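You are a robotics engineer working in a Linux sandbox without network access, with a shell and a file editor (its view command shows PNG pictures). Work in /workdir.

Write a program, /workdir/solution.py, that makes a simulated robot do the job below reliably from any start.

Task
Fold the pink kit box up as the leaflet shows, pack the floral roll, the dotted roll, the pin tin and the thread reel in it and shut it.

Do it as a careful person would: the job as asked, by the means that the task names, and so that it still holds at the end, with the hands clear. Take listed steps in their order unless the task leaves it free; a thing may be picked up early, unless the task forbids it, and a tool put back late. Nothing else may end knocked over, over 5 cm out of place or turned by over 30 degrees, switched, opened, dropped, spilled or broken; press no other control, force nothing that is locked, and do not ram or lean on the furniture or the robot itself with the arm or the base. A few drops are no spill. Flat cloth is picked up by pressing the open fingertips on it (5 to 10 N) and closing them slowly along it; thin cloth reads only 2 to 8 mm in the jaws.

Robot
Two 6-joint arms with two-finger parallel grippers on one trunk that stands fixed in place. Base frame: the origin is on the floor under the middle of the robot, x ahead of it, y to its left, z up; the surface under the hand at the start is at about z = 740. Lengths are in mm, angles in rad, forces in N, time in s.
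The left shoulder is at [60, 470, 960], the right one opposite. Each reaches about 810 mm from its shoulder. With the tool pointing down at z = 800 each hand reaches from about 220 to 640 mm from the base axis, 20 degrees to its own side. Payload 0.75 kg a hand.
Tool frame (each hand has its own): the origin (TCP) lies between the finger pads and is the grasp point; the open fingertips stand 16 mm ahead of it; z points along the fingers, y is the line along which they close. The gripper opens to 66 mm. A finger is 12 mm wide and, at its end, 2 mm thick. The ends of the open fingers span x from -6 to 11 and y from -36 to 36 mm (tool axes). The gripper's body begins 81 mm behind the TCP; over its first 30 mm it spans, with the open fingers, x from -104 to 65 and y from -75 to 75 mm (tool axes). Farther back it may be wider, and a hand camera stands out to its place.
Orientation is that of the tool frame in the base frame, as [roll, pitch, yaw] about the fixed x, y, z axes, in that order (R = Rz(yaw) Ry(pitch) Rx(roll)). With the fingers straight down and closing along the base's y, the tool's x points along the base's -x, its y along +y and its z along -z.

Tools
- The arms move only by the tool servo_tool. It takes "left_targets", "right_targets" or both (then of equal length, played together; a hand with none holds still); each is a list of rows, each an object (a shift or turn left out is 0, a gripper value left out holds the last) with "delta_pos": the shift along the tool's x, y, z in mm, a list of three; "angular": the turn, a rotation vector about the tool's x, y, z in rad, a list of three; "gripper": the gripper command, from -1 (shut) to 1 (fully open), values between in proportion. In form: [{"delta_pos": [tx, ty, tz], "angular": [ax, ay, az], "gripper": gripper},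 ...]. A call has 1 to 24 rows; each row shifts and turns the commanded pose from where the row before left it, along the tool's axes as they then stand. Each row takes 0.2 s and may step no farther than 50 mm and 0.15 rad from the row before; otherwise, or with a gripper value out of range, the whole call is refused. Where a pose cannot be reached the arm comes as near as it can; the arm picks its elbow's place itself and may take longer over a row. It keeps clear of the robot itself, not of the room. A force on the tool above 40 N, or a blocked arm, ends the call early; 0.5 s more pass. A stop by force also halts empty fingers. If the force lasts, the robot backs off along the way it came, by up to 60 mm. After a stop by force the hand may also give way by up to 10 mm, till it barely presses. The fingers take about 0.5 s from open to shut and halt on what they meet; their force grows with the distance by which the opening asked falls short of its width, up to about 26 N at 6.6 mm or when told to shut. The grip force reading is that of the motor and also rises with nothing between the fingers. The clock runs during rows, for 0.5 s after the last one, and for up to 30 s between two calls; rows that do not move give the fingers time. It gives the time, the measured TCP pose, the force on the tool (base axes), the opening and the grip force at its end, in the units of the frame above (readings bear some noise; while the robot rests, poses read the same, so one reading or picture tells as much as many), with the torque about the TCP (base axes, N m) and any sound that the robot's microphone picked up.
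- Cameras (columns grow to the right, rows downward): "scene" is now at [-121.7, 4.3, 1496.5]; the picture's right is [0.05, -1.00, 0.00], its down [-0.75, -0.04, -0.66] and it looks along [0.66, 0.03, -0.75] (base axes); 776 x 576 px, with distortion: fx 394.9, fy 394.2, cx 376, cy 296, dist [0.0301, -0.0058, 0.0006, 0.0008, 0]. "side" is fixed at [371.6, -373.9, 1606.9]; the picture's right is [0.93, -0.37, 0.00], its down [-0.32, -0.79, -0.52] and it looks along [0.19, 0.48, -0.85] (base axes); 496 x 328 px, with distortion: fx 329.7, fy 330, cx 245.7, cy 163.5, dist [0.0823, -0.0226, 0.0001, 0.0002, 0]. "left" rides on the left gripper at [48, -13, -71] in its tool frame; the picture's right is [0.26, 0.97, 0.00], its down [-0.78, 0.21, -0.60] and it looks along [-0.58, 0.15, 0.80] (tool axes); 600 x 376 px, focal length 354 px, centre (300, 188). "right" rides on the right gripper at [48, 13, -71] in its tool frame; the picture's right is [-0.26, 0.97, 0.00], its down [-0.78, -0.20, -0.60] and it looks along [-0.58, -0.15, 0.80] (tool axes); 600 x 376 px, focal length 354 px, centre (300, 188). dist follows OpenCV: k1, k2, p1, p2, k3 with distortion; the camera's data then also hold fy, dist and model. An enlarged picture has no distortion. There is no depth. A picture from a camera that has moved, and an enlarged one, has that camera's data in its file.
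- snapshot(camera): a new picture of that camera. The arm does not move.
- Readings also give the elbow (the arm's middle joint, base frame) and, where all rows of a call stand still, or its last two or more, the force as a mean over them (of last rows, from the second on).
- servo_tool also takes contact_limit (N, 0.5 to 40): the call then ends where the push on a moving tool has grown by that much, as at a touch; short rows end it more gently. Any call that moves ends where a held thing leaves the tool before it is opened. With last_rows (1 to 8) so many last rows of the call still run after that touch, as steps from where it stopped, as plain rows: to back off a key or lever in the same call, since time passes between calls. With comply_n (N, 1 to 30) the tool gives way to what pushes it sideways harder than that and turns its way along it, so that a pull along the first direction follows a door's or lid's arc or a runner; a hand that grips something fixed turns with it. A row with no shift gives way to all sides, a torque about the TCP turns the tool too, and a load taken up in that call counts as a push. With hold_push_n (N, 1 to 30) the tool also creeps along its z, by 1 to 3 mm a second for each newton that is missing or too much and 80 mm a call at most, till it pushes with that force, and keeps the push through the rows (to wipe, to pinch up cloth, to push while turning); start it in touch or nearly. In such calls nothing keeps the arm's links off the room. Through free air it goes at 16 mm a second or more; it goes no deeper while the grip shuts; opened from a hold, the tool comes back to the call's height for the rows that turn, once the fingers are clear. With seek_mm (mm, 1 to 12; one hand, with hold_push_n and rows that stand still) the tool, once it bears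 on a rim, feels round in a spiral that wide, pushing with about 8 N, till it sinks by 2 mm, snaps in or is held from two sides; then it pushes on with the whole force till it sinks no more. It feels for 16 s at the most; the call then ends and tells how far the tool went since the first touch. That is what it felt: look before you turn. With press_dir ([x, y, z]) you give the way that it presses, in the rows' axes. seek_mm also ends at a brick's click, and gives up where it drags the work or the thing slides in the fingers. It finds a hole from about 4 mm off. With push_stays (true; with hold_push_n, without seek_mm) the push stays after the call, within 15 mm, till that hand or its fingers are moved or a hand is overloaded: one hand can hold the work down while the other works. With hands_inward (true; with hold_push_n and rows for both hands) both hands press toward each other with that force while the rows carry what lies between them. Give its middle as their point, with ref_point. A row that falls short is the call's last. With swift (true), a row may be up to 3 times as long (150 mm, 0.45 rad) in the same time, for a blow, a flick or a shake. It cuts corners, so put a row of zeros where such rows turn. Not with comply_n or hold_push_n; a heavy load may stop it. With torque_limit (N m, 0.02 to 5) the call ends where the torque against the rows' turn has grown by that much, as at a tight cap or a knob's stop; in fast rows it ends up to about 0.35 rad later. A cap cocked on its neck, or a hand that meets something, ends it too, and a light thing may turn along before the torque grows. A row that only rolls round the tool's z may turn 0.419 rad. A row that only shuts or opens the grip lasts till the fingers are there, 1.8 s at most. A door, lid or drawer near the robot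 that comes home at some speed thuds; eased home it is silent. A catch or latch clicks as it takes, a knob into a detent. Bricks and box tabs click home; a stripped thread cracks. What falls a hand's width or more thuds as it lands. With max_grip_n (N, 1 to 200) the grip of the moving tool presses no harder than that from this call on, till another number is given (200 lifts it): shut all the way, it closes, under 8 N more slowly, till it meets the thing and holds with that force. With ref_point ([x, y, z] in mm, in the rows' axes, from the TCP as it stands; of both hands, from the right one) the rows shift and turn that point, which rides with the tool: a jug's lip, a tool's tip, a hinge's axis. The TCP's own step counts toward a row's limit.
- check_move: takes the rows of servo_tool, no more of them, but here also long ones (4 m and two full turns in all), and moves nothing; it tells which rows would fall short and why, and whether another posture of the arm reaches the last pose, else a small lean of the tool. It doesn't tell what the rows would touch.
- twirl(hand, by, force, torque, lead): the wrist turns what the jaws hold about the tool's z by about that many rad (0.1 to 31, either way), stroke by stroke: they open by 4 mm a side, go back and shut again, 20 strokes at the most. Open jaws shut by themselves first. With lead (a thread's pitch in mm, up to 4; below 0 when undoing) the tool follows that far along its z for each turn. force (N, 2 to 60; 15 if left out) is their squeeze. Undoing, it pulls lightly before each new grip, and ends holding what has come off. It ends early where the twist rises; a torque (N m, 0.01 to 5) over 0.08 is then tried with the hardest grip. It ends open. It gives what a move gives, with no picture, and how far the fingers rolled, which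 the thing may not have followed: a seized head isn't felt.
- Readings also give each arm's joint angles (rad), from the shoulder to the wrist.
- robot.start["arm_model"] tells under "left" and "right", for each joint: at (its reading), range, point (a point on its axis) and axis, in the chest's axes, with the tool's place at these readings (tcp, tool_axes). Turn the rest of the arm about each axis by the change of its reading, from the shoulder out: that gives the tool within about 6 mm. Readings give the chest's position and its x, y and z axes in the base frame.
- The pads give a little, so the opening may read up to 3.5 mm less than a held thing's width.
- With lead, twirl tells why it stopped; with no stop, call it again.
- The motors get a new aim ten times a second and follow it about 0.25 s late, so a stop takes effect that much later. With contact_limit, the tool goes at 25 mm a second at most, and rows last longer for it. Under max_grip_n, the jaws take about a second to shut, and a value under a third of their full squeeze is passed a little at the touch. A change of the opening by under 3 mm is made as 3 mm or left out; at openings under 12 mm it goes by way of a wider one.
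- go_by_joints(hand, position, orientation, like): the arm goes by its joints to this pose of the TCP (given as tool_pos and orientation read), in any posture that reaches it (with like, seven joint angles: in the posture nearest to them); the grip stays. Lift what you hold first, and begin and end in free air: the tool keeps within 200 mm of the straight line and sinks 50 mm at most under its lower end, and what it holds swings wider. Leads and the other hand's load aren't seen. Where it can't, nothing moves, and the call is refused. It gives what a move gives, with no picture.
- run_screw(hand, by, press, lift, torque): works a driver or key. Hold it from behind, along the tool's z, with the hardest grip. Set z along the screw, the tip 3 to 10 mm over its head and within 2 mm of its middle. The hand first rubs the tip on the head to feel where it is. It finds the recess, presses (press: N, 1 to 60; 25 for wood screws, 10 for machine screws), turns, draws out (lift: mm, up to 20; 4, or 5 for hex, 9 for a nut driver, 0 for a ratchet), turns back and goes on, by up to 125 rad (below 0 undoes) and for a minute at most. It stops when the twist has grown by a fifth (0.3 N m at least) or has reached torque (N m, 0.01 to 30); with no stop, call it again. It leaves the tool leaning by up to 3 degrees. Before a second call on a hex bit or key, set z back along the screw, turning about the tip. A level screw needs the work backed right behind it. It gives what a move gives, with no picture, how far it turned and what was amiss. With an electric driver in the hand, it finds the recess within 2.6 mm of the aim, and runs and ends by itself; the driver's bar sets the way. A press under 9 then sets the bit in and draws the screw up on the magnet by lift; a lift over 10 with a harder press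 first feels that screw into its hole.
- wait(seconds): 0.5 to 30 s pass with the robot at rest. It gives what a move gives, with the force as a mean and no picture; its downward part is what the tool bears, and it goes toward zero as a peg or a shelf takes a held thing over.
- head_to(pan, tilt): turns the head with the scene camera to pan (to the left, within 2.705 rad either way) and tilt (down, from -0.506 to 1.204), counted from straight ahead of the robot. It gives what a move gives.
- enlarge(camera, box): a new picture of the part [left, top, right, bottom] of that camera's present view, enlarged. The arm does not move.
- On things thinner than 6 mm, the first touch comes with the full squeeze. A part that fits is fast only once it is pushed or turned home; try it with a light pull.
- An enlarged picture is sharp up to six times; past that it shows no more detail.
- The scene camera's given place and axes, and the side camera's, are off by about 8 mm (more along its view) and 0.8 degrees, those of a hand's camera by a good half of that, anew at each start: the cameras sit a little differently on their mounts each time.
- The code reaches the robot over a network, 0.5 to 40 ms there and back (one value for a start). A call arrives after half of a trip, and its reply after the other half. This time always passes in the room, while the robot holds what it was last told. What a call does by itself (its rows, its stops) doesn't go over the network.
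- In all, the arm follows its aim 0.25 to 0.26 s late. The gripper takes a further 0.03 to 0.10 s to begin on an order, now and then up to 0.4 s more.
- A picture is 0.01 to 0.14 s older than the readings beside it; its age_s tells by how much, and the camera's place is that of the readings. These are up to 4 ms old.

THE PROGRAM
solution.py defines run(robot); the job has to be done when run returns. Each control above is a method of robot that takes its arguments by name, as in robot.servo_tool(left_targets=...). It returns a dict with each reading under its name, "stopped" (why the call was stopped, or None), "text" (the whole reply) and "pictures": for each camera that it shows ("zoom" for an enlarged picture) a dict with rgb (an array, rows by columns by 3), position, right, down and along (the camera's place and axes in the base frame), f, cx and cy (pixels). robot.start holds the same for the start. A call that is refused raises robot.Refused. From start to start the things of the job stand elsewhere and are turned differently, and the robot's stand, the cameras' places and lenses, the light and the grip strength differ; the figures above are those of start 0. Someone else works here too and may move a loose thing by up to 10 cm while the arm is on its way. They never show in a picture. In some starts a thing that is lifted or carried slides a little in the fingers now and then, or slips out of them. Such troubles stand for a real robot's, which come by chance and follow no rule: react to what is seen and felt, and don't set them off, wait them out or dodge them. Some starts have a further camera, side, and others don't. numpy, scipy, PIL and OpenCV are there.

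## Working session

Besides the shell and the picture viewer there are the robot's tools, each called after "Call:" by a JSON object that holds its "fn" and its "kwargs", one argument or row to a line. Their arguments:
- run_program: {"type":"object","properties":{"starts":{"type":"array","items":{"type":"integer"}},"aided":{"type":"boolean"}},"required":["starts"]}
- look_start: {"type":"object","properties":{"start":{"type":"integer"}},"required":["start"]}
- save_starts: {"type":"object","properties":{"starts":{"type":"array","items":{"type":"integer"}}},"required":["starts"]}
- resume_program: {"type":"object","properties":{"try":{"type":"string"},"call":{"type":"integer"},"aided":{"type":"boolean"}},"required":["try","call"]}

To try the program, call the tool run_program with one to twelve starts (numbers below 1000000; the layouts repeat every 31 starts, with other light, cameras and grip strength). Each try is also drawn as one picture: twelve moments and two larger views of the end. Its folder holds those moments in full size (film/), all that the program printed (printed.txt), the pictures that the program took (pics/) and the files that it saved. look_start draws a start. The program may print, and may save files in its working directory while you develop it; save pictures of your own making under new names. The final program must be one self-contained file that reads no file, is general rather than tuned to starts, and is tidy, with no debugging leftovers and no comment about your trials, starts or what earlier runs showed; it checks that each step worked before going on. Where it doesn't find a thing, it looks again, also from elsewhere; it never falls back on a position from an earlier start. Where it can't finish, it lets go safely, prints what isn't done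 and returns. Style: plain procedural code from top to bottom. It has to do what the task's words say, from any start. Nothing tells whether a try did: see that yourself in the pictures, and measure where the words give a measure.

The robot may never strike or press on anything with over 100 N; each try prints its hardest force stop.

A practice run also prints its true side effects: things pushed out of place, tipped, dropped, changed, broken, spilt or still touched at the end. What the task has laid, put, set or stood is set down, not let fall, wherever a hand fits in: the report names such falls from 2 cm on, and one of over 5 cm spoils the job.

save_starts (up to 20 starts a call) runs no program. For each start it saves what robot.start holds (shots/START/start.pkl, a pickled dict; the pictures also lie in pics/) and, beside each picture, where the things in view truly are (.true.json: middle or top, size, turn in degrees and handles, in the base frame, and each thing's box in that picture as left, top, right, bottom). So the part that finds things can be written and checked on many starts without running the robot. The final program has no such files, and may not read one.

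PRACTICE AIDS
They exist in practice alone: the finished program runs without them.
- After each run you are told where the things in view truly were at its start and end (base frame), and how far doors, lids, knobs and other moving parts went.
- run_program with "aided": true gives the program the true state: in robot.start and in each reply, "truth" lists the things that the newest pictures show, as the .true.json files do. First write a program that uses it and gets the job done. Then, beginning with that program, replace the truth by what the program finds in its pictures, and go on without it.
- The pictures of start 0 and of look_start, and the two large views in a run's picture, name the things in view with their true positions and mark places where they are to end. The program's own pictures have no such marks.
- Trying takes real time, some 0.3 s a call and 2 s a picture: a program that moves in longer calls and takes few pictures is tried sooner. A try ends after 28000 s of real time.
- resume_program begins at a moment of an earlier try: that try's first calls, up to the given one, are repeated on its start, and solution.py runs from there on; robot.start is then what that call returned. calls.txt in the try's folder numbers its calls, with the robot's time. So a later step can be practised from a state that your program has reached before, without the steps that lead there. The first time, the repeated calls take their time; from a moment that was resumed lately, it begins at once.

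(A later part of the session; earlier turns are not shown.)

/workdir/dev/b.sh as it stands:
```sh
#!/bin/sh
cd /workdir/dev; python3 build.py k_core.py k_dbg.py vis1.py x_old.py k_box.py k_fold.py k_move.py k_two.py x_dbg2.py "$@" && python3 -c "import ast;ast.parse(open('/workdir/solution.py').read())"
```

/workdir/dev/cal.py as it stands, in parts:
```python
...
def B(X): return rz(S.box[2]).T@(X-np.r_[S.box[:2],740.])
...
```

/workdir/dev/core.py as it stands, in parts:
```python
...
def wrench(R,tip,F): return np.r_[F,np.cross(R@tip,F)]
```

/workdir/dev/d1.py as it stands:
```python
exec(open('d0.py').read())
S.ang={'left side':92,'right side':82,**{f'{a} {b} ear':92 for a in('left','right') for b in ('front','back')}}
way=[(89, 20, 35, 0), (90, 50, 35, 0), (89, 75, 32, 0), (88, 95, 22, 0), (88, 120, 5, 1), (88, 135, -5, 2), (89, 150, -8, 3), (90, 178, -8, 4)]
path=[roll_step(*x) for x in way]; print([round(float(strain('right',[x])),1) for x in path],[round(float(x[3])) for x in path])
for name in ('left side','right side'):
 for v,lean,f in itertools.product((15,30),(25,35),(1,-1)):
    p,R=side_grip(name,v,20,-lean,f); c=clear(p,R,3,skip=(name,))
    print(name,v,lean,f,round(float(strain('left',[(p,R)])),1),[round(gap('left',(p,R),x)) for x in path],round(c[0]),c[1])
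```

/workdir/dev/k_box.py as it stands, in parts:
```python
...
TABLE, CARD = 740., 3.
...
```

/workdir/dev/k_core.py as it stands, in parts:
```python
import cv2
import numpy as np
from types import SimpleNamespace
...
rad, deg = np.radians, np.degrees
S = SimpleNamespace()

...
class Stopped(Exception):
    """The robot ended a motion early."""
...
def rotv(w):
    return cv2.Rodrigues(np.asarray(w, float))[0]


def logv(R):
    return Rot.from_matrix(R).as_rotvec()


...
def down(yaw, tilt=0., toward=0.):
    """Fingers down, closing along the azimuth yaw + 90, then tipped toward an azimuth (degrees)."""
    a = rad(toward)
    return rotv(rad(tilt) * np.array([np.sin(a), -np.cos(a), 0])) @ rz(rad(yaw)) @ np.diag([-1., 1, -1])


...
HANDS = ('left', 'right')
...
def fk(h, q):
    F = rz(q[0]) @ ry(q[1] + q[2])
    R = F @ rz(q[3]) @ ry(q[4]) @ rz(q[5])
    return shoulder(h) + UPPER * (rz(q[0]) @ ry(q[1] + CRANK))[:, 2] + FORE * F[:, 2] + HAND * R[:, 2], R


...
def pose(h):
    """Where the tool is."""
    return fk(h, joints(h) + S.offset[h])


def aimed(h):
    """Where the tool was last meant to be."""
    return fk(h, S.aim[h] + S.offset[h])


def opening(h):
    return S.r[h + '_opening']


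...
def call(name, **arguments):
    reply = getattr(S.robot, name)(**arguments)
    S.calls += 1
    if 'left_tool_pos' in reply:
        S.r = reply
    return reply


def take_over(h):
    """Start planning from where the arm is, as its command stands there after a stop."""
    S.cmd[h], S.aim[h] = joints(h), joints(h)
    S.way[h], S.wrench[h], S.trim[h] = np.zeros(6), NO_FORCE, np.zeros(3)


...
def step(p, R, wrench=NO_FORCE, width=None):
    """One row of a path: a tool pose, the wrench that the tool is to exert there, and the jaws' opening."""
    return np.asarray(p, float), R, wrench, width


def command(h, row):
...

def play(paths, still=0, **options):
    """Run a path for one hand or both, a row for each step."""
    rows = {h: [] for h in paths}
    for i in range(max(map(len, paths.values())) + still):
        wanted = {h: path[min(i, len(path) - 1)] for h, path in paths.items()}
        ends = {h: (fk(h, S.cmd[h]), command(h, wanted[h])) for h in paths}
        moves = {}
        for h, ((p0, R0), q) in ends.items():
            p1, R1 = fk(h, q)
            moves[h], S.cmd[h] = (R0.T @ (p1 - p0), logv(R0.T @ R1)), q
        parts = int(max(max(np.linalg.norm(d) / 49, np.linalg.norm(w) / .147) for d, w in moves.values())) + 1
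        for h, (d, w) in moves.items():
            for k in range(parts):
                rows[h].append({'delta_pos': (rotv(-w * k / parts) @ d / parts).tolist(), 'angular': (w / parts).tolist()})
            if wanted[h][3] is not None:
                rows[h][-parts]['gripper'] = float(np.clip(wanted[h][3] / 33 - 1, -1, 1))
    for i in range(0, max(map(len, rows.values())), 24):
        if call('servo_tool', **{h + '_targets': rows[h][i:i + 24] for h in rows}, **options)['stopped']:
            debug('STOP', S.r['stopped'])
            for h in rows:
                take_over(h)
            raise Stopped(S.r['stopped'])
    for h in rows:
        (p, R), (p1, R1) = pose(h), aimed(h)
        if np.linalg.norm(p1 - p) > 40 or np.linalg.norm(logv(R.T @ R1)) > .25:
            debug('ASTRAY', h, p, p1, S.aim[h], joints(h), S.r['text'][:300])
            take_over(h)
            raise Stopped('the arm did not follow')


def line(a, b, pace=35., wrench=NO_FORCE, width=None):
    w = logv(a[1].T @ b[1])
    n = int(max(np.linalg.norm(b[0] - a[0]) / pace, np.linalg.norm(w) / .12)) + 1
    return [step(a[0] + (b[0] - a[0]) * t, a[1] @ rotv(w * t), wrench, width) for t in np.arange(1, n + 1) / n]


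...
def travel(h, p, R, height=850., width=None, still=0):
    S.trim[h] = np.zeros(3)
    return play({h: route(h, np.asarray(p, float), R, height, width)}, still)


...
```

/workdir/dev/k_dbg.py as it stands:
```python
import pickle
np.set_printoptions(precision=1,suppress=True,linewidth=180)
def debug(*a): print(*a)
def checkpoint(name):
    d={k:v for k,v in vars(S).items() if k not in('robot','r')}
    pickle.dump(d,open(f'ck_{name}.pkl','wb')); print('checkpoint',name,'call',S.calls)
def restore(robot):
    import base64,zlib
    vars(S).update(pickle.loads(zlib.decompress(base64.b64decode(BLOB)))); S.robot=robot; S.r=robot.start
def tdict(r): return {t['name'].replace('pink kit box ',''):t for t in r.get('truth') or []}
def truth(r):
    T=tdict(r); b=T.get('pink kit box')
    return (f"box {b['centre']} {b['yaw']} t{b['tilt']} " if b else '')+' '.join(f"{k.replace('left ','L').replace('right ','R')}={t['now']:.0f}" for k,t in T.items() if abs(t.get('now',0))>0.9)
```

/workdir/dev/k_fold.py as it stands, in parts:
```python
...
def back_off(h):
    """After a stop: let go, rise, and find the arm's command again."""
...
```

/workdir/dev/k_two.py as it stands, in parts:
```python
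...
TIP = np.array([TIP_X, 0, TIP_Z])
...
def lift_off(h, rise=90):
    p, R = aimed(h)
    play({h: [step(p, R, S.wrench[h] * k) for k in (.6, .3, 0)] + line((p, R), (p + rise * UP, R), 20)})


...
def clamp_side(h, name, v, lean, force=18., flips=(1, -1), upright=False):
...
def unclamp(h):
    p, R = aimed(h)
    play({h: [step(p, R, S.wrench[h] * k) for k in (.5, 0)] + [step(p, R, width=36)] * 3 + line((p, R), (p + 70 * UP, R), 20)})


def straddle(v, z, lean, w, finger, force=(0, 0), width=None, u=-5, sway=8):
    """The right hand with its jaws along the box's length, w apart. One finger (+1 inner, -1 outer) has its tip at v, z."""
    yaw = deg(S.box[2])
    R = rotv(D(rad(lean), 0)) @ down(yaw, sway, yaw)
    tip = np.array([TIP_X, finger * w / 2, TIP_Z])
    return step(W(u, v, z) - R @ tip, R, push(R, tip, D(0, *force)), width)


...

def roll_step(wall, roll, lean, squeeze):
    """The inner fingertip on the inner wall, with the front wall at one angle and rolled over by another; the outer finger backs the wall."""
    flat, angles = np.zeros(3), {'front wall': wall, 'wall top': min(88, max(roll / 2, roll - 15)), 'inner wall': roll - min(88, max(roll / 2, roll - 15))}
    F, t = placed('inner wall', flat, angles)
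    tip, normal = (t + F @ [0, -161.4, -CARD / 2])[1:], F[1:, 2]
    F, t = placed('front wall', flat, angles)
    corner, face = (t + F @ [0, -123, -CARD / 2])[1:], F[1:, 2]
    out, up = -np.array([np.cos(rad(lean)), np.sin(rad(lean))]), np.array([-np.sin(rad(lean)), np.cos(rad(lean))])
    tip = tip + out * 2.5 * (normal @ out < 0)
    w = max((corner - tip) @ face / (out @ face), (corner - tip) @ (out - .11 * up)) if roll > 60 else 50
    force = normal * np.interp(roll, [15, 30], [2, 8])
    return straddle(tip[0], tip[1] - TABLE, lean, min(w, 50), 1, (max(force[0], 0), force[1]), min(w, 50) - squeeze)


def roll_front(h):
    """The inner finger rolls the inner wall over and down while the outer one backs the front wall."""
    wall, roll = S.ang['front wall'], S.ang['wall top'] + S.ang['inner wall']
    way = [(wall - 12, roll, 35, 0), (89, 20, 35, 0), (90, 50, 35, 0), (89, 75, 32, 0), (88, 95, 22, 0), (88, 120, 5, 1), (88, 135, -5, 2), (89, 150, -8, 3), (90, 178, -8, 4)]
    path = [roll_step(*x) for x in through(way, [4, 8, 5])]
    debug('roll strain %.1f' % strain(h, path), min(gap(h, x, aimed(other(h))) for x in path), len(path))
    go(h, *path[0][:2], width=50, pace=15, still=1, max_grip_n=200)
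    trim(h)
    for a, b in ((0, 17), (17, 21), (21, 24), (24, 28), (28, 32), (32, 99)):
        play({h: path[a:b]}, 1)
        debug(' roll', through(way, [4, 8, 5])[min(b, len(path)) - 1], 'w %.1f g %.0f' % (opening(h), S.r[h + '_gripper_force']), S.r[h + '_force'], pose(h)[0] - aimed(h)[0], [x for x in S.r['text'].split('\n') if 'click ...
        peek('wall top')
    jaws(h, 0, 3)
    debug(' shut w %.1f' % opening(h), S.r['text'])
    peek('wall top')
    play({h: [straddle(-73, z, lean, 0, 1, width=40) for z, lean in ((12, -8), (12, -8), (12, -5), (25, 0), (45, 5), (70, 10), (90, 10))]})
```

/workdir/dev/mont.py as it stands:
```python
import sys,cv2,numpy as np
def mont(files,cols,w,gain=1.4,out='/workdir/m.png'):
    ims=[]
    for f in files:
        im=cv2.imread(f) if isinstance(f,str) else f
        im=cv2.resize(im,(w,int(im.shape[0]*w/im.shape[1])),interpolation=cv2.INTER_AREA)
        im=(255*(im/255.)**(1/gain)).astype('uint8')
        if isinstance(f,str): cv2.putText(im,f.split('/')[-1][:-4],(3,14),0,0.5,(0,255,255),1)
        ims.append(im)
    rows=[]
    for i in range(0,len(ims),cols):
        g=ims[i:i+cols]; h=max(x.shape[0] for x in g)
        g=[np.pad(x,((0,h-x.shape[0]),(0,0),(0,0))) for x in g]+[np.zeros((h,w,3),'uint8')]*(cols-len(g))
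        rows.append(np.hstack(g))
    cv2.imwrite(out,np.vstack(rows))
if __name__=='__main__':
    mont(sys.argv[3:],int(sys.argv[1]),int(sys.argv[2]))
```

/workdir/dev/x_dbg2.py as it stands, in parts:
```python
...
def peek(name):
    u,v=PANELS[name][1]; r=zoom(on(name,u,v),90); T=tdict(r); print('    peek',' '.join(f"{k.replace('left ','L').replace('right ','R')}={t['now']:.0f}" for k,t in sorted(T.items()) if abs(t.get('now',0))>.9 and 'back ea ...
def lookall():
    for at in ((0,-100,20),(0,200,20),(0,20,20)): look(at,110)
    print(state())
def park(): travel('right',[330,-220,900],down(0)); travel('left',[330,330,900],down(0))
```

```bash
cd /workdir/dev; sed -i 's/width=None, u=-5, sway=8):/width=None, u=12, sway=15):/' k_two.py; python3 d1.py | grep -v 'left side'; cat > e26.py <<'E'
def run(robot):
    restore(robot); S.peek=1; yaw=deg(S.box[2])
    lift_off('left'); clamp_side('left','right side',20,-28,22,(1,),True)
    try: roll_front('right')
    except Stopped: back_off('right')
    travel('right',[330,-220,900],down(0)); unclamp('left'); park(); lookall(); checkpoint('rolled')
E
./b.sh e26.py ck_raised.pkl
```

```text
[0.3, 0.3, 0.6, 1.0, 1.1, 1.1, 1.1, 1.1] [50, 50, 45, 44, 37, 31, 25, 8]
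right side 15 25 1 1.9 [125, 110, 99, 80, 53, 41, 35, 37] 19 table
right side 15 25 -1 1.2 [106, 94, 77, 56, 23, 8, 6, 10] 19 table
right side 15 35 1 1.7 [131, 115, 105, 94, 65, 52, 49, 52] 9 right back ear
right side 15 35 -1 1.4 [123, 111, 102, 81, 45, 26, 23, 29] 9 right back ear
right side 30 25 1 1.9 [136, 121, 112, 92, 64, 51, 45, 48] 8 right back ear
right side 30 25 -1 1.2 [115, 104, 91, 69, 35, 17, 14, 20] 8 right back ear
right side 30 35 1 1.7 [143, 127, 116, 106, 77, 63, 60, 63] 1 right back ear
right side 30 35 -1 1.4 [133, 120, 110, 94, 57, 37, 34, 40] 1 right back ear
```

Call:
{"fn": "resume_program", "kwargs": {
  "try": "runs/036_start23",
  "call": 199,
  "aided": true
}}

```text
start 23: the program ran to its end; ended at 504 s after 34 calls; force stops 0; side effects: none; picture: runs/038_start23/film.png
truly, at the start (base frame, mm): pink kit box middle [433.0, 218.0, 741.0], turned -5.0 degrees; floral roll middle [382.0, -68.0, 754.0], turned -16.0 degrees; pink kit box inside top [433.0, 220.0, 743.0], turned -5.0 degrees; dotted roll middle [484.0, -190.0, 754.0], turned 75.0 degrees; pin tin middle [279.0, -169.0, 750.0], turned -100.0 degrees; thread reel middle [299.0, -107.0, 757.0], turned 174.0 degrees; pink kit box left front ear middle [301.0, 127.0, 741.0], turned to -0.0 degrees (shut 90.0, open 0.0); pink kit box inner wall middle [421.0, 68.0, 741.0], turned to 0.0 degrees (shut 90.0, open 0.0); pink kit box left side middle [309.0, 228.0, 741.0], turned to 0.0 degrees (shut 90.0, open 0.0); pink kit box wall top middle [423.0, 94.0, 741.0], turned to -0.0 degrees (shut 90.0, open 0.0); pink kit box front wall middle [425.0, 119.0, 741.0], turned to -0.0 degrees (shut 90.0, open 0.0); pink kit box left back ear middle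 [317.0, 327.0, 741.0], turned to 0.0 degrees (shut 90.0, open 0.0); pink kit box right front ear middle [548.0, 107.0, 741.0], turned to -0.0 degrees (shut 90.0, open 0.0); pink kit box back wall middle [440.0, 317.0, 741.0], turned to -0.0 degrees (shut 90.0, open 0.0)
truly, at the end (base frame, mm): pink kit box middle [372.0, 55.0, 742.0], turned 2.0 degrees; floral roll middle [560.0, -202.0, 754.0], turned 0.0 degrees; pink kit box inside top [372.0, 57.0, 743.0], turned 2.0 degrees; dotted roll middle [472.0, -190.0, 754.0], turned 76.0 degrees; pin tin middle [279.0, -169.0, 750.0], turned -100.0 degrees; thread reel middle [326.0, -254.0, 757.0], turned 173.0 degrees; pink kit box lid flap middle [363.0, 338.0, 742.0], turned to -0.0 degrees (shut 90.0, open 0.0); pink kit box lid middle [366.0, 248.0, 742.0], turned to 0.0 degrees (shut 90.0, open 0.0); pink kit box left lid wing middle [252.0, 248.0, 742.0], turned to 0.0 degrees (shut 90.0, open 0.0); pink kit box wall top middle [376.0, -48.0, 781.0], turned to 35.5 degrees (shut 90.0, open 0.0); pink kit box inner wall middle [375.0, -29.0, 795.0], turned to 61.6 degrees (shut 90.0, open 0.0); pink kit box front wall middle [375.0, -35.0, 760.0], turned to 53.4 degrees (shut 90.0, open 0.0); pink kit box right lid wing middle [480.0, 255.0, 742.0], turned to 1.0 degrees (shut 90.0, open 0.0); pink kit box left front ear middle [298.0, -21.0, 768.0], turned to 88.2 degrees (shut 90.0, open 0.0); pink kit box back wall middle [369.0, 154.0, 741.0], turned to -0.0 degrees (shut 90.0, open 0.0); pink kit box left back ear middle [290.0, 124.0, 767.0], turned to 93.0 degrees (shut 90.0, open 0.0)
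truly, parts that move: pink kit box left front ear turns from 90 (shut) to 0 (open) degrees: -0 at the start, -0 to 98.3 on the way, 88.2 at the end; pink kit box inner wall turns from 90 (shut) to 0 (open) degrees: 0 at the start, 0 to 113.8 on the way, 61.6 at the end; pink kit box left side turns from 90 (shut) to 0 (open) degrees: 0 at the start, 0 to 88.2 on the way, 81.6 at the end; pink kit box wall top turns from 90 (shut) to 0 (open) degrees: -0 at the start, -0 to 73.3 on the way, 35.5 at the end; pink kit box front wall turns from 90 (shut) to 0 (open) degrees: -0 at the start, -0 to 90.8 on the way, 53.4 at the end; pink kit box left back ear turns from 90 (shut) to 0 (open) degrees: 0 at the start, 0 to 93.1 on the way, 93 at the end; pink kit box right front ear turns from 90 (shut) to 0 (open) degrees: -0 at the start, -0 to 94 on the way, 89.6 at the end; pink kit box back wall turns from 90 (shut) to 0 (open) degrees: -0 at the start, -0 to 1.9 on the way, -0 at the end
 peek front wall=90 inner wall=67 Lfront ear=93 Lside=87 Rfront ear=94 Rside=92 wall top=68 [382.0, 65.0, 741.0]
 roll [ 88. 135.  -5.   2.] w 30.8 g 1 [1.3, 3.0, 4.0] [-2.8 -1.6 -6.2] []
    peek front wall=89 inner wall=75 Lfront ear=91 Lside=88 Rfront ear=94 Rside=92 wall top=73 [382.0, 65.0, 741.0]
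 roll [ 90. 178.  -8.   4.] w 10.1 g 13 [-3.5, -2.6, 6.1] [-0.8 -0.7  3.5] []
    peek front wall=90 inner wall=113 Lfront ear=90 Lside=88 Rfront ear=90 Rside=92 wall top=67 [382.0, 65.0, 741.0]
 shut w 9.5 clock: 487.4
left_tool_pos: [483.8, 97.6, 775.9]
left_orientation: [3.128, -0.49, -1.482]
left_force: [2.1, 2.0, 33.6]
left_mean force: [2.14, 1.76, 32.58]
left_ft_torque: [-0.17, 0.07, -0.02]
left_opening: 1.9
left_gripper_force: 33.0
left_joint angles: [0.586, 0.805, 0.0, 1.382, 0.597, 0.737, 1.838]
left_elbow: [273.9, 327.1, 1125.0]
right_tool_pos: [400.5, -3.2, 773.9]
right_orientation: [-2.953, 0.295, -3.032]
right_force: [-4.9, -9.8, 6.7]
right_mean force: [-4.93, -6.86, 6.18]
right_ft_torque: [0.67, 0.26, -0.14]
right_opening: 9.5
right_gripper_force: 33.1
right_joint angles: [1.059, 1.035, 0.0, 0.876, -0.368, 1.237, 1.1]
right_elbow: [201.1, -219.0, 1062.0]
right joints allow a turn about the tool's z of: [1.92, -4.014]
chest position: [-0.5, -0.1, 960.1]
chest axes: [[1.0, 0.0, 0.0007], [0.0, 1.0, 0.0002], [-0.0007, -0.0002, 1.0]]
head pan, tilt: [-0.251, 0.969]
    peek front wall=90 inner wall=114 Lfront ear=90 Lside=88 Rfront ear=90 Rside=92 wall top=66 [382.0, 65.0, 741.0]
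ASTRAY right [394.8 -11.6 801. ] [404.3 -10.5 845.9] [ 1.   0.7  1.3 -0.2  0.9  1. ] [ 1.   0.8  1.3 -0.2  0.9  1. ] clock: 489.9
left_tool_pos: [475.8, 89.1, 775.8]
left_orientation: [3.117, -0.492, -1.485]
left_force: [-1.8, -1.0, 29.0]
left_ft_torque: [-0.31, 0.29, 0.17]
left_opening: 3.2
left_gripper_force: 32.9
left_joint angles: [0.607, 0.805, 0.0, 1.382, 0.599, 0.738, 1.852]
left_elbow: [271.9, 323.2, 1124.
ASTRAY right [410.4  -7.3 863.5] [394.8 -11.6 801. ] [ 1.   0.8  1.3 -0.2  0.9  1. ] [ 1.   0.7  1.3 -0.2  0.9  1. ] clock: 491.0
left_tool_pos: [473.2, 88.9, 775.5]
left_orientation: [3.109, -0.489, -1.489]
left_force: [-5.0, 0.7, 32.1]
left_mean force: [-4.68, 1.47, 31.67]
left_ft_torque: [-0.29, 0.04, 0.25]
left_opening: 2.1
left_gripper_force: 32.8
left_joint angles: [0.609, 0.805, 0.0, 1.382, 0.597, 0.749, 1.
box 372 55 1.6 Lside=80 Lback ear=93 Lfront ear=88 front wall=53 wall top=36 inner wall=62 Rside=80 Rback ear=95 Rlid wing=1
checkpoint rolled call 233
```

```bash
cd /workdir; head -12 runs/038_start23/printed.txt; tail -n +200 runs/038_start23/calls.txt | cut -c1-150; python3 dev/mont.py 2 640 $(ls runs/038_start23/pics/*zoom*.png | tail -7 | sed -n '1p;4p;5p;7p')
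```

```text
clamp strain 1.9
  w 1.7
roll strain 1.1 28.478132452170584 38
 roll [89.8 42.5 35.   0. ] w 50.5 g 0 [-1.0, -6.6, 5.6] [-0.9  1.6 -0.5] []
    peek front wall=91 inner wall=16 Lfront ear=94 Lside=80 Rfront ear=94 Rside=92 wall top=30 [382.0, 65.0, 741.0]
 roll [89.2 68.8 32.8  0. ] w 44.1 g 2 [0.7, -3.2, 7.2] [-0.8 -2.7 -5.3] []
    peek front wall=91 inner wall=18 Lfront ear=98 Lside=83 Rfront ear=94 Rside=92 wall top=60 [382.0, 65.0, 741.0]
 roll [88.3 88.3 25.3  0. ] w 44.3 g 2 [0.1, -1.6, 8.1] [-0.8 -4.9 -5.8] []
    peek front wall=90 inner wall=37 Lfront ear=97 Lside=86 Rfront ear=94 Rside=92 wall top=67 [382.0, 65.0, 741.0]
 roll [ 88.  113.8   9.2   0.8] w 39.1 g 2 [-1.9, -2.4, 5.0] [-1.9 -5.3 -8.2] []
    peek front wall=90 inner wall=67 Lfront ear=93 Lside=87 Rfront ear=94 Rside=92 wall top=68 [382.0, 65.0, 741.0]
 roll [ 88. 135.  -5.   2.] w 30.8 g 1 [1.3, 3.0, 4.0] [-2.8 -1.6 -6.2] []
200 459.0 s servo_tool
201 464.3 s servo_tool
202 465.2 s servo_tool
203 466.7 s servo_tool
204 468.3 s servo_tool
205 469.8 s servo_tool
206 471.3 s servo_tool
207 472.8 s servo_tool
208 477.0 s servo_tool
209 477.0 s enlarge
210 479.0 s servo_tool
211 479.0 s enlarge
212 480.4 s servo_tool
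213 480.4 s enlarge
214 481.9 s servo_tool
215 481.9 s enlarge
216 483.9 s servo_tool
217 484.0 s enlarge
218 485.9 s servo_tool
219 485.9 s enlarge
220 487.4 s servo_tool
221 487.4 s enlarge
222 489.9 s servo_tool
223 491.0 s servo_tool
224 492.1 s servo_tool
225 493.8 s servo_tool
226 494.6 s go_by_joints
227 496.7 s servo_tool
228 499.2 s servo_tool
229 500.3 s servo_tool
230 503.6 s servo_tool
231 503.6 s enlarge
232 503.7 s enlarge
233 503.7 s enlarge
```

View /workdir/m.png

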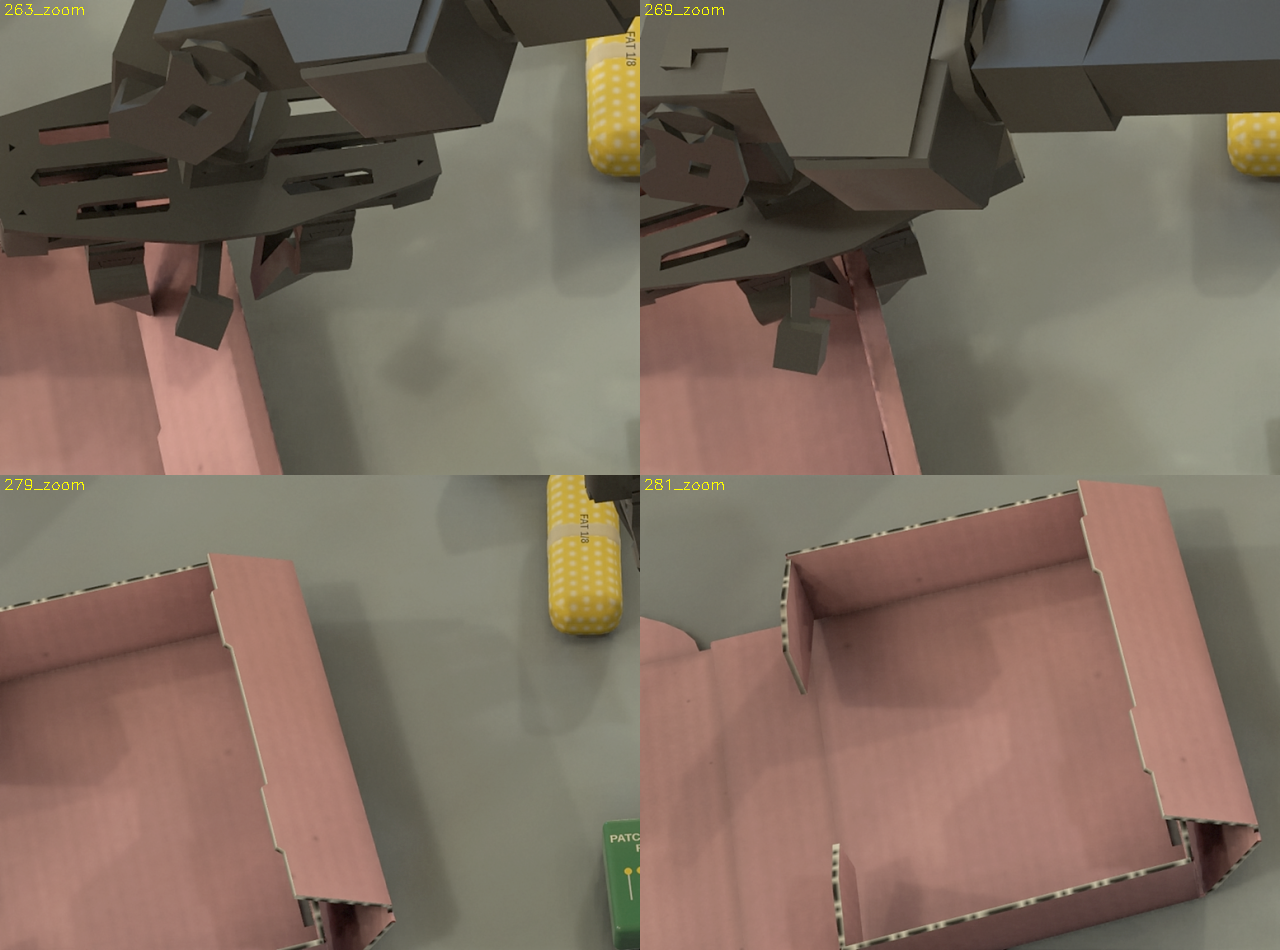

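```bash
cd /workdir/dev
cat >> x_dbg2.py <<'E'
def raw(h,d=(0,0,0),w=(0,0,0),n=1,still=2,g=None,**o):
    R=pose(h)[1]; row={'delta_pos':(R.T@np.array(d,float)/n).tolist(),'angular':(R.T@np.array(w,float)/n).tolist()}
    if g is not None: row['gripper']=g/33-1
    r=call('servo_tool',**{h+'_targets':[row]*n+[{'delta_pos':[0,0,0]}]*still},**o)
    print(' raw',B(pose(h)[0]+pose(h)[1]@TIP),'F',np.array(r[h+'_force']),'w',opening(h),r['stopped'] or '',[x for x in r['text'].split('\n') if 'click' in x or 'sound' in x])
E
cat > e27.py <<'E'
def run(robot):
    restore(robot); h='right'
    for k in range(7):
        raw(h,(0,0,-3),n=2); peek('wall top')
        if S.r['stopped'] or 'click' in S.r['text']: break
    raw(h,g=22,still=3); peek('wall top')
E
./b.sh e27.py ck_raised.pkl
```

```text
(no output)
```

Call:
{"fn": "resume_program", "kwargs": {
  "try": "runs/038_start23",
  "call": 220,
  "aided": true
}}

```text
start 23: the program ran to its end; ended at 499 s after 16 calls; force stops 0; side effects: kit box is still touched; kit box front is still touched; kit box inner is still touched; kit box right side is still touched; picture: runs/039_start23/film.png
truly, at the start (base frame, mm): pink kit box middle [433.0, 218.0, 741.0], turned -5.0 degrees; floral roll middle [382.0, -68.0, 754.0], turned -16.0 degrees; pink kit box inside top [433.0, 220.0, 743.0], turned -5.0 degrees; dotted roll middle [484.0, -190.0, 754.0], turned 75.0 degrees; pin tin middle [279.0, -169.0, 750.0], turned -100.0 degrees; thread reel middle [299.0, -107.0, 757.0], turned 174.0 degrees; pink kit box left front ear middle [301.0, 127.0, 741.0], turned to -0.0 degrees (shut 90.0, open 0.0); pink kit box inner wall middle [421.0, 68.0, 741.0], turned to 0.0 degrees (shut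 90.0, open 0.0); pink kit box left side middle [309.0, 228.0, 741.0], turned to 0.0 degrees (shut 90.0, open 0.0); pink kit box wall top middle [423.0, 94.0, 741.0], turned to -0.0 degrees (shut 90.0, open 0.0); pink kit box front wall middle [425.0, 119.0, 741.0], turned to -0.0 degrees (shut 90.0, open 0.0); pink kit box left back ear middle [317.0, 327.0, 741.0], turned to 0.0 degrees (shut 90.0, open 0.0); pink kit box right front ear middle [548.0, 107.0, 741.0], turned to -0.0 degrees (shut 90.0, open 0.0); pink kit box back wall middle [440.0, 317.0, 741.0], turned to -0.0 degrees (shut 90.0, open 0.0)
truly, at the end (base frame, mm): pink kit box middle [383.0, 65.0, 741.0], turned 1.0 degrees; floral roll middle [560.0, -202.0, 754.0], turned 0.0 degrees; pink kit box inside top [383.0, 67.0, 743.0], turned 1.0 degrees; dotted roll middle [472.0, -190.0, 754.0], turned 76.0 degrees; pin tin middle [279.0, -169.0, 750.0], turned -100.0 degrees; thread reel middle [326.0, -254.0, 757.0], turned 173.0 degrees; pink kit box inner wall middle [384.0, 0.0, 769.0], turned to 104.6 degrees (shut 90.0, open 0.0); pink kit box front wall middle [385.0, -12.0, 764.0], turned to 89.0 degrees (shut 90.0, open 0.0); pink kit box right side middle [484.0, 68.0, 764.0], turned to 92.0 degrees (shut 90.0, open 0.0); pink kit box wall top middle [385.0, -9.0, 788.0], turned to 59.4 degrees (shut 90.0, open 0.0); pink kit box right back ear middle [457.0, 138.0, 763.0], turned to 95.2 degrees (shut 90.0, open 0.0); pink kit box right front ear middle [457.0, -6.0, 763.0], turned to 89.9 degrees (shut 90.0, open 0.0); pink kit box left front ear middle [311.0, -10.0, 765.0], turned to 89.6 degrees (shut 90.0, open 0.0); pink kit box back wall middle [381.0, 165.0, 741.0], turned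 to 0.0 degrees (shut 90.0, open 0.0); pink kit box left side middle [280.0, 63.0, 764.0], turned to 87.4 degrees (shut 90.0, open 0.0); pink kit box left back ear middle [304.0, 135.0, 765.0], turned to 93.1 degrees (shut 90.0, open 0.0)
truly, parts that move: pink kit box left front ear turns from 90 (shut) to 0 (open) degrees: -0 at the start, -0 to 98.3 on the way, 89.6 at the end; pink kit box inner wall turns from 90 (shut) to 0 (open) degrees: 0 at the start, 0 to 114.1 on the way, 104.6 at the end; pink kit box left side turns from 90 (shut) to 0 (open) degrees: 0 at the start, 0 to 88.2 on the way, 87.4 at the end; pink kit box wall top turns from 90 (shut) to 0 (open) degrees: -0 at the start, -0 to 73.3 on the way, 59.4 at the end; pink kit box front wall turns from 90 (shut) to 0 (open) degrees: -0 at the start, -0 to 90.8 on the way, 89 at the end; pink kit box left back ear turns from 90 (shut) to 0 (open) degrees: 0 at the start, 0 to 93.1 on the way, 93.1 at the end; pink kit box right front ear turns from 90 (shut) to 0 (open) degrees: -0 at the start, -0 to 94 on the way, 89.9 at the end; pink kit box back wall turns from 90 (shut) to 0 (open) degrees: -0 at the start, -0 to -0 on the way, 0 at the end
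 raw [ 11.  -73.8  18.4] F [-3.4 -4.4 10.6] w 9.5  []
    peek front wall=90 inner wall=114 Lfront ear=90 Lside=88 Rfront ear=90 Rside=92 wall top=66 [382.0, 65.0, 741.0]
 raw [ 11.  -73.8  18.4] F [ -8.1 -12.9  10.1] w 9.5  []
    peek front wall=90 inner wall=114 Lfront ear=90 Lside=88 Rfront ear=90 Rside=92 wall top=66 [382.0, 65.0, 741.0]
 raw [ 11.1 -73.6  18.4] F [-11.5 -17.8  12. ] w 9.5  []
    peek front wall=90 inner wall=114 Lfront ear=90 Lside=88 Rfront ear=90 Rside=92 wall top=66 [383.0, 65.0, 741.0]
 raw [ 11.3 -73.6  18.4] F [ -7.4 -11.2  12.8] w 9.3  []
    peek front wall=90 inner wall=114 Lfront ear=90 Lside=88 Rfront ear=90 Rside=92 wall top=66 [383.0, 65.0, 741.0]
 raw [ 11.4 -73.5  18.4] F [-11.3 -12.4  16.3] w 9.3  []
    peek front wall=91 inner wall=114 Lfront ear=90 Lside=88 Rfront ear=90 Rside=92 wall top=66 [383.0, 65.0, 741.0]
 raw [ 11.5 -73.4  18.4] F [-13.1 -17.4  19.2] w 9.3  []
    peek front wall=91 inner wall=114 Lfront ear=90 Lside=88 Rfront ear=90 Rside=92 wall top=66 [383.0, 65.0, 741.0]
 raw [ 11.7 -73.   18.3] F [-16.9 -21.1  23.7] w 9.3  []
    peek front wall=91 inner wall=114 Lfront ear=90 Lside=88 Rfront ear=90 Rside=92 wall top=66 [383.0, 65.0, 741.0]
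 raw [ 14.3 -68.4   7.1] F [-4.8 -6.9  6.3] w 21.9  []
    peek front wall=89 inner wall=105 Lfront ear=90 Lside=87 Rfront ear=90 Rside=92 wall top=59 [383.0, 65.0, 741.0]
```

```bash
cd /workdir/dev; python3 - <<'E'
s=open('k_two.py').read()
s=s.replace("def roll_step(wall, roll, lean, squeeze):","def roll_step(wall, roll, lean, radius, squeeze, drag):")
s=s.replace("F @ [0, -161.4, -CARD / 2]","F @ [0, -128.4 - radius, -CARD / 2]")
s=s.replace("force = normal * np.interp(roll, [15, 30], [2, 8])","force = normal * np.interp(roll, [15, 30], [50, 170]) / radius - [0, drag]")
i=s.index("    way = [(wall - 12"); j=s.index("    path = [roll_step")
s=s[:i]+"""    way = [(wall - 12, roll, 35, 30, 0, 0), (89, 20, 35, 30, 0, 0), (90, 45, 35, 28, 0, 0), (89, 75, 32, 19, 0, 0), (88, 100, 22, 16, 0, 0),
           (88, 125, 5, 19, 1, 1), (88, 140, -3, 23, 2, 3), (89, 155, -5, 27, 3, 6), (90, 178, -5, 33, 4, 9)]
"""+s[j:]
s=s.replace("debug(' shut w %.1f' % opening(h), S.r['text'])\n    peek('wall top')","debug(' shut w %.1f' % opening(h), B(pose(h)[0] + pose(h)[1] @ TIP), heard())\n    peek('wall top'); checkpoint('clamped')\n    p, R = aimed(h); play({h: [step(p, R, width=24)]}, 3); peek('wall top')")
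s=s.replace("[x for x in S.r['text'].split('\\n') if 'click' in x or 'sound' in x]","heard()")
s=s.replace("straddle(-73, z, lean, 0, 1, width=40) for z, lean in ((12, -8), (12, -8), (12, -5), (25, 0), (45, 5), (70, 10), (90, 10))","straddle(-73, z, lean, 0, 1, width=60) for z, lean in ((12, -5), (12, -5), (12, 0), (25, 0), (45, 5), (70, 10), (90, 10))")
open('k_two.py','w').write(s)
E
cat >> x_dbg2.py <<'E'
def heard(): return [x for x in S.r['text'].split('\n') if 'click' in x or 'sound' in x or 'heard' in x]
E
sed -i "s/debug('ASTRAY', h, p, p1, S.aim\[h\], joints(h), S.r\['text'\]\[:300\])/debug('ASTRAY', h, p, p1)/" k_core.py
./b.sh e26.py ck_raised.pkl
```

```text
(no output)
```

Call:
{"fn": "resume_program", "kwargs": {
  "try": "runs/036_start23",
  "call": 199,
  "aided": true
}}

```text
start 23: the program crashed; ended at 492 s after 22 calls; force stops 0; side effects: none; picture: runs/040_start23/film.png
truly, at the start (base frame, mm): pink kit box middle [433.0, 218.0, 741.0], turned -5.0 degrees; floral roll middle [382.0, -68.0, 754.0], turned -16.0 degrees; pink kit box inside top [433.0, 220.0, 743.0], turned -5.0 degrees; dotted roll middle [484.0, -190.0, 754.0], turned 75.0 degrees; pin tin middle [279.0, -169.0, 750.0], turned -100.0 degrees; thread reel middle [299.0, -107.0, 757.0], turned 174.0 degrees; pink kit box left front ear middle [301.0, 127.0, 741.0], turned to -0.0 degrees (shut 90.0, open 0.0); pink kit box inner wall middle [421.0, 68.0, 741.0], turned to 0.0 degrees (shut 90.0, open 0.0); pink kit box left side middle [309.0, 228.0, 741.0], turned to 0.0 degrees (shut 90.0, open 0.0); pink kit box wall top middle [423.0, 94.0, 741.0], turned to -0.0 degrees (shut 90.0, open 0.0); pink kit box front wall middle [425.0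, 119.0, 741.0], turned to -0.0 degrees (shut 90.0, open 0.0); pink kit box left back ear middle [317.0, 327.0, 741.0], turned to 0.0 degrees (shut 90.0, open 0.0); pink kit box right front ear middle [548.0, 107.0, 741.0], turned to -0.0 degrees (shut 90.0, open 0.0); pink kit box back wall middle [440.0, 317.0, 741.0], turned to -0.0 degrees (shut 90.0, open 0.0)
truly, at the end (base frame, mm): pink kit box middle [407.0, 54.0, 742.0], turned 3.0 degrees; floral roll middle [560.0, -202.0, 754.0], turned 0.0 degrees; pink kit box inside top [407.0, 56.0, 743.0], turned 3.0 degrees; dotted roll middle [472.0, -190.0, 754.0], turned 76.0 degrees; pin tin middle [279.0, -169.0, 750.0], turned -100.0 degrees; thread reel middle [326.0, -254.0, 757.0], turned 173.0 degrees; pink kit box right back ear middle [482.0, 129.0, 767.0], turned to 95.2 degrees (shut 90.0, open 0.0); pink kit box right side middle [511.0, 60.0, 764.0], turned to 82.2 degrees (shut 90.0, open 0.0); pink kit box right front ear middle [487.0, -15.0, 768.0], turned to 90.0 degrees (shut 90.0, open 0.0); pink kit box inner wall middle [412.0, -33.0, 801.0], turned to 25.2 degrees (shut 90.0, open 0.0); pink kit box back wall middle [401.0, 153.0, 742.0], turned to -0.0 degrees (shut 90.0, open 0.0); pink kit box wall top middle [413.0, -49.0, 781.0], turned to 53.1 degrees (shut 90.0, open 0.0); pink kit box front wall middle [412.0, -36.0, 760.0], turned to 52.5 degrees (shut 90.0, open 0.0); pink kit box left back ear middle [323.0, 121.0, 767.0], turned to 93.1 degrees (shut 90.0, open 0.0); pink kit box right lid wing middle [510.0, 256.0, 742.0], turned to 0.0 degrees (shut 90.0, open 0.0); pink kit box left front ear middle [335.0, -24.0, 768.0], turned to 87.9 degrees (shut 90.0, open 0.0)
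truly, parts that move: pink kit box left front ear turns from 90 (shut) to 0 (open) degrees: -0 at the start, -0 to 98.2 on the way, 87.9 at the end; pink kit box inner wall turns from 90 (shut) to 0 (open) degrees: 0 at the start, 0 to 54.3 on the way, 25.2 at the end; pink kit box left side turns from 90 (shut) to 0 (open) degrees: 0 at the start, 0 to 90.1 on the way, 81.6 at the end; pink kit box wall top turns from 90 (shut) to 0 (open) degrees: -0 at the start, -0 to 97.7 on the way, 53.1 at the end; pink kit box front wall turns from 90 (shut) to 0 (open) degrees: -0 at the start, -0 to 90.9 on the way, 52.5 at the end; pink kit box left back ear turns from 90 (shut) to 0 (open) degrees: 0 at the start, 0 to 93.1 on the way, 93.1 at the end; pink kit box right front ear turns from 90 (shut) to 0 (open) degrees: -0 at the start, -0 to 94 on the way, 90 at the end; pink kit box back wall turns from 90 (shut) to 0 (open) degrees: -0 at the start, -0 to -0 on the way, -0 at the end
clamp strain 1.9
  w 1.7
roll strain 1.1 37.48882377713731 37
 roll [89.8 38.8 35.  28.5  0.   0. ] w 50.0 g 0 [0.7, -4.6, 4.4] [-0.4  2.6  1.9] []
    peek front wall=91 inner wall=16 Lfront ear=94 Lside=80 Rfront ear=94 Rside=92 wall top=25 [384.0, 65.0, 741.0]
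 roll [89.2 67.5 32.8 21.2  0.   0. ] w 31.4 g 3 [0.2, -3.3, 9.2] [-1.1  0.4 -0.1] []
    peek front wall=91 inner wall=17 Lfront ear=98 Lside=82 Rfront ear=94 Rside=92 wall top=53 [384.0, 65.0, 741.0]
 roll [88.5 87.5 27.  17.5  0.   0. ] w 30.0 g 6 [1.9, 1.6, 11.6] [-1.1  1.5  1.9] []
    peek front wall=90 inner wall=18 Lfront ear=98 Lside=85 Rfront ear=94 Rside=92 wall top=67 [384.0, 65.0, 741.0]
 roll [ 88.  112.5  13.5  17.5   0.5   0.5] w 26.8 g 2 [0.7, -0.9, 8.0] [-1.3 -2.6 -4.6] []
    peek front wall=88 inner wall=33 Lfront ear=91 Lside=90 Rfront ear=92 Rside=92 wall top=98 [384.0, 65.0, 741.0]
STOP stopped in row 5 (right hand): the held thing left the tool; the commanded pose is now the measured one
ASTRAY left [512.3  93.3 899. ] [490.4  97.3 844.4]
Traceback (most recent call last):
  File "solution.py", line 857, in run
    travel('right',[330,-220,900],down(0)); unclamp('left'); park(); lookall(); checkpoint('rolled')
                                            ~~~~~~~^^^^^^^^
  File "solution.py", line 738, in unclamp
    play({h: [step(p, R, S.wrench[h] * k) for k in (.5, 0)] + [step(p, R, width=36)] * 3 + line((p, R), (p + 70 * UP, R), 20)})
    ~~~~^^^^^^^^^^^^^^^^^^^^^^^^^^^^^^^^^^^^^^^^^^^^^^^^^^^^^^^^^^^^^^^^^^^^^^^^^^^^^^^^^^^^^^^^^^^^^^^^^^^^^^^^^^^^^^^^^^^^^^^
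  File "solution.py", line 226, in play
    raise Stopped('the arm did not follow')
<run_path>.Stopped: the arm did not follow
```

```bash
cd /workdir/dev
python3 - <<'E'
s=open('k_core.py').read()
i=s.index("def play("); j=s.index("def line(")
s=s[:i]+'''def rows_for(paths, still):
    """The rows of servo_tool for a path of one hand or both, and the step that each row belongs to."""
    rows, steps = {h: [] for h in paths}, []
    for i in range(max(map(len, paths.values())) + still):
        wanted = {h: path[min(i, len(path) - 1)] for h, path in paths.items()}
        moves = {}
        for h in paths:
            p0, R0 = fk(h, S.cmd[h])
            S.cmd[h] = command(h, wanted[h])
            p1, R1 = fk(h, S.cmd[h])
            moves[h] = R0.T @ (p1 - p0), logv(R0.T @ R1)
        parts = int(max(max(np.linalg.norm(d) / 49, np.linalg.norm(w) / .147) for d, w in moves.values())) + 1
        steps += [i] * parts
        for h, (d, w) in moves.items():
            for k in range(parts):
                rows[h].append({'delta_pos': (rotv(-w * k / parts) @ d / parts).tolist(), 'angular': (w / parts).tolist()})
            if wanted[h][3] is not None:
                rows[h][-parts]['gripper'] = float(np.clip(wanted[h][3] / 33 - 1, -1, 1))
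    return rows, steps


def play(paths, still=0, **options):
    """Run a path for one hand or both. Card that comes away from between the fingers is no reason to stop."""
    rows, steps = rows_for(paths, still)
    for i in range(0, len(steps), 24):
        why = call('servo_tool', **{h + '_targets': rows[h][i:i + 24] for h in rows}, **options)['stopped']
        if not why:
            continue
        debug('STOP', why)
        rest, trims = {h: [step(*aimed(h), S.wrench[h])] for h in HANDS}, dict(S.trim)
        for h in HANDS:
            take_over(h)
        row = re.search(r'row (\\d+)', why)
        if 'held thing' not in why or S.carrying or not row:
            raise Stopped(why)
        done = steps[min(i + int(row[1]), len(steps) - 1)]
        rest.update({h: path[min(done, len(path) - 1):] for h, path in paths.items()})
        S.trim = trims
        return play(rest, still, **options)
    for h in rows:
        (p, R), (p1, R1) = pose(h), aimed(h)
        if np.linalg.norm(p1 - p) > 40 or np.linalg.norm(logv(R.T @ R1)) > .25:
            debug('ASTRAY', h, p, p1)
            take_over(h)
            raise Stopped('the arm did not follow')


'''+s[j:]
s=s.replace("import cv2\n","import re\nimport cv2\n",1).replace("S = SimpleNamespace()","S = SimpleNamespace(carrying=False)")
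open('k_core.py','w').write(s)
E
./b.sh e26.py ck_raised.pkl
```

```text
(no output)
```

Call:
{"fn": "resume_program", "kwargs": {
  "try": "runs/036_start23",
  "call": 199,
  "aided": true
}}

```text
start 23: the program ran to its end; ended at 499 s after 32 calls; force stops 0; side effects: none; picture: runs/041_start23/film.png
truly, at the start (base frame, mm): pink kit box middle [433.0, 218.0, 741.0], turned -5.0 degrees; floral roll middle [382.0, -68.0, 754.0], turned -16.0 degrees; pink kit box inside top [433.0, 220.0, 743.0], turned -5.0 degrees; dotted roll middle [484.0, -190.0, 754.0], turned 75.0 degrees; pin tin middle [279.0, -169.0, 750.0], turned -100.0 degrees; thread reel middle [299.0, -107.0, 757.0], turned 174.0 degrees; pink kit box left front ear middle [301.0, 127.0, 741.0], turned to -0.0 degrees (shut 90.0, open 0.0); pink kit box inner wall middle [421.0, 68.0, 741.0], turned to 0.0 degrees (shut 90.0, open 0.0); pink kit box left side middle [309.0, 228.0, 741.0], turned to 0.0 degrees (shut 90.0, open 0.0); pink kit box wall top middle [423.0, 94.0, 741.0], turned to -0.0 degrees (shut 90.0, open 0.0); pink kit box front wall middle [425.0, 119.0, 741.0], turned to -0.0 degrees (shut 90.0, open 0.0); pink kit box left back ear middle [317.0, 327.0, 741.0], turned to 0.0 degrees (shut 90.0, open 0.0); pink kit box right front ear middle [548.0, 107.0, 741.0], turned to -0.0 degrees (shut 90.0, open 0.0); pink kit box back wall middle [440.0, 317.0, 741.0], turned to -0.0 degrees (shut 90.0, open 0.0)
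truly, at the end (base frame, mm): pink kit box middle [384.0, 64.0, 742.0], turned 1.0 degrees; floral roll middle [560.0, -202.0, 754.0], turned 0.0 degrees; pink kit box inside top [384.0, 66.0, 743.0], turned 1.0 degrees; dotted roll middle [472.0, -190.0, 754.0], turned 76.0 degrees; pin tin middle [279.0, -169.0, 750.0], turned -100.0 degrees; thread reel middle [326.0, -254.0, 757.0], turned 173.0 degrees; pink kit box lid flap middle [376.0, 347.0, 741.0], turned to 0.0 degrees (shut 90.0, open 0.0); pink kit box lid middle [379.0, 258.0, 742.0], turned to -0.0 degrees (shut 90.0, open 0.0); pink kit box left lid wing middle [265.0, 258.0, 742.0], turned to 0.0 degrees (shut 90.0, open 0.0); pink kit box wall top middle [386.0, -38.0, 781.0], turned to 53.7 degrees (shut 90.0, open 0.0); pink kit box inner wall middle [386.0, -20.0, 798.0], turned to 34.2 degrees (shut 90.0, open 0.0); pink kit box back wall middle [381.0, 164.0, 742.0], turned to 0.0 degrees (shut 90.0, open 0.0); pink kit box left back ear middle [302.0, 134.0, 767.0], turned to 93.1 degrees (shut 90.0, open 0.0); pink kit box right lid wing middle [493.0, 264.0, 742.0], turned to 0.0 degrees (shut 90.0, open 0.0); pink kit box front wall middle [386.0, -26.0, 760.0], turned to 53.4 degrees (shut 90.0, open 0.0); pink kit box left front ear middle [309.0, -11.0, 768.0], turned to 88.8 degrees (shut 90.0, open 0.0)
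truly, parts that move: pink kit box left front ear turns from 90 (shut) to 0 (open) degrees: -0 at the start, -0 to 98.4 on the way, 88.8 at the end; pink kit box inner wall turns from 90 (shut) to 0 (open) degrees: 0 at the start, 0 to 68 on the way, 34.2 at the end; pink kit box left side turns from 90 (shut) to 0 (open) degrees: 0 at the start, 0 to 90 on the way, 81.6 at the end; pink kit box wall top turns from 90 (shut) to 0 (open) degrees: -0 at the start, -0 to 97.9 on the way, 53.7 at the end; pink kit box front wall turns from 90 (shut) to 0 (open) degrees: -0 at the start, -0 to 90.8 on the way, 53.4 at the end; pink kit box left back ear turns from 90 (shut) to 0 (open) degrees: 0 at the start, 0 to 93.1 on the way, 93.1 at the end; pink kit box right front ear turns from 90 (shut) to 0 (open) degrees: -0 at the start, -0 to 94 on the way, 89.6 at the end; pink kit box back wall turns from 90 (shut) to 0 (open) degrees: -0 at the start, -0 to -0 on the way, 0 at the end
clamp strain 1.9
  w 1.7
roll strain 1.1 37.48882377713731 37
 roll [89.8 38.8 35.  28.5  0.   0. ] w 50.2 g 0 [-0.6, -4.9, 6.7] [-0.1  1.6  1.3] []
    peek front wall=91 inner wall=16 Lfront ear=94 Lside=80 Rfront ear=94 Rside=92 wall top=24 [384.0, 65.0, 741.0]
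 roll [89.2 67.5 32.8 21.2  0.   0. ] w 31.4 g 2 [-0.9, -3.3, 9.0] [-0.4 -0.  -0.6] []
    peek front wall=91 inner wall=17 Lfront ear=98 Lside=82 Rfront ear=94 Rside=92 wall top=54 [384.0, 65.0, 741.0]
 roll [88.5 87.5 27.  17.5  0.   0. ] w 30.0 g 6 [1.0, 1.6, 11.3] [-0.6  0.4  1.5] []
    peek front wall=90 inner wall=19 Lfront ear=98 Lside=85 Rfront ear=94 Rside=92 wall top=68 [384.0, 65.0, 741.0]
 roll [ 88.  112.5  13.5  17.5   0.5   0.5] w 25.6 g 3 [-1.0, -0.6, 8.2] [-0.4 -3.9 -5.5] []
    peek front wall=88 inner wall=41 Lfront ear=90 Lside=90 Rfront ear=92 Rside=92 wall top=95 [384.0, 65.0, 741.0]
 roll [ 88. 140.  -3.  23.   2.   3.] w 22.6 g 2 [-1.9, -2.5, 7.6] [-2.2 -2.1 -5.1] []
    peek front wall=88 inner wall=54 Lfront ear=90 Lside=90 Rfront ear=90 Rside=92 wall top=98 [384.0, 65.0, 741.0]
 roll [ 90. 178.  -5.  33.   4.   9.] w 18.8 g 33 [-4.2, -3.4, 21.3] [-2.2  3.4 10.8] []
    peek front wall=90 inner wall=67 Lfront ear=90 Lside=89 Rfront ear=90 Rside=92 wall top=91 [384.0, 65.0, 741.0]
 shut w 18.6 [  9.8 -68.9  25.1] []
    peek front wall=90 inner wall=68 Lfront ear=90 Lside=89 Rfront ear=90 Rside=92 wall top=91 [384.0, 65.0, 741.0]
checkpoint clamped call 221
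    peek front wall=89 inner wall=64 Lfront ear=90 Lside=90 Rfront ear=90 Rside=92 wall top=95 [384.0, 65.0, 741.0]
box 384 64 1.0 Lside=80 Lback ear=93 Lfront ear=89 front wall=53 wall top=54 inner wall=34 Rside=80 Rback ear=95
checkpoint rolled call 231
```

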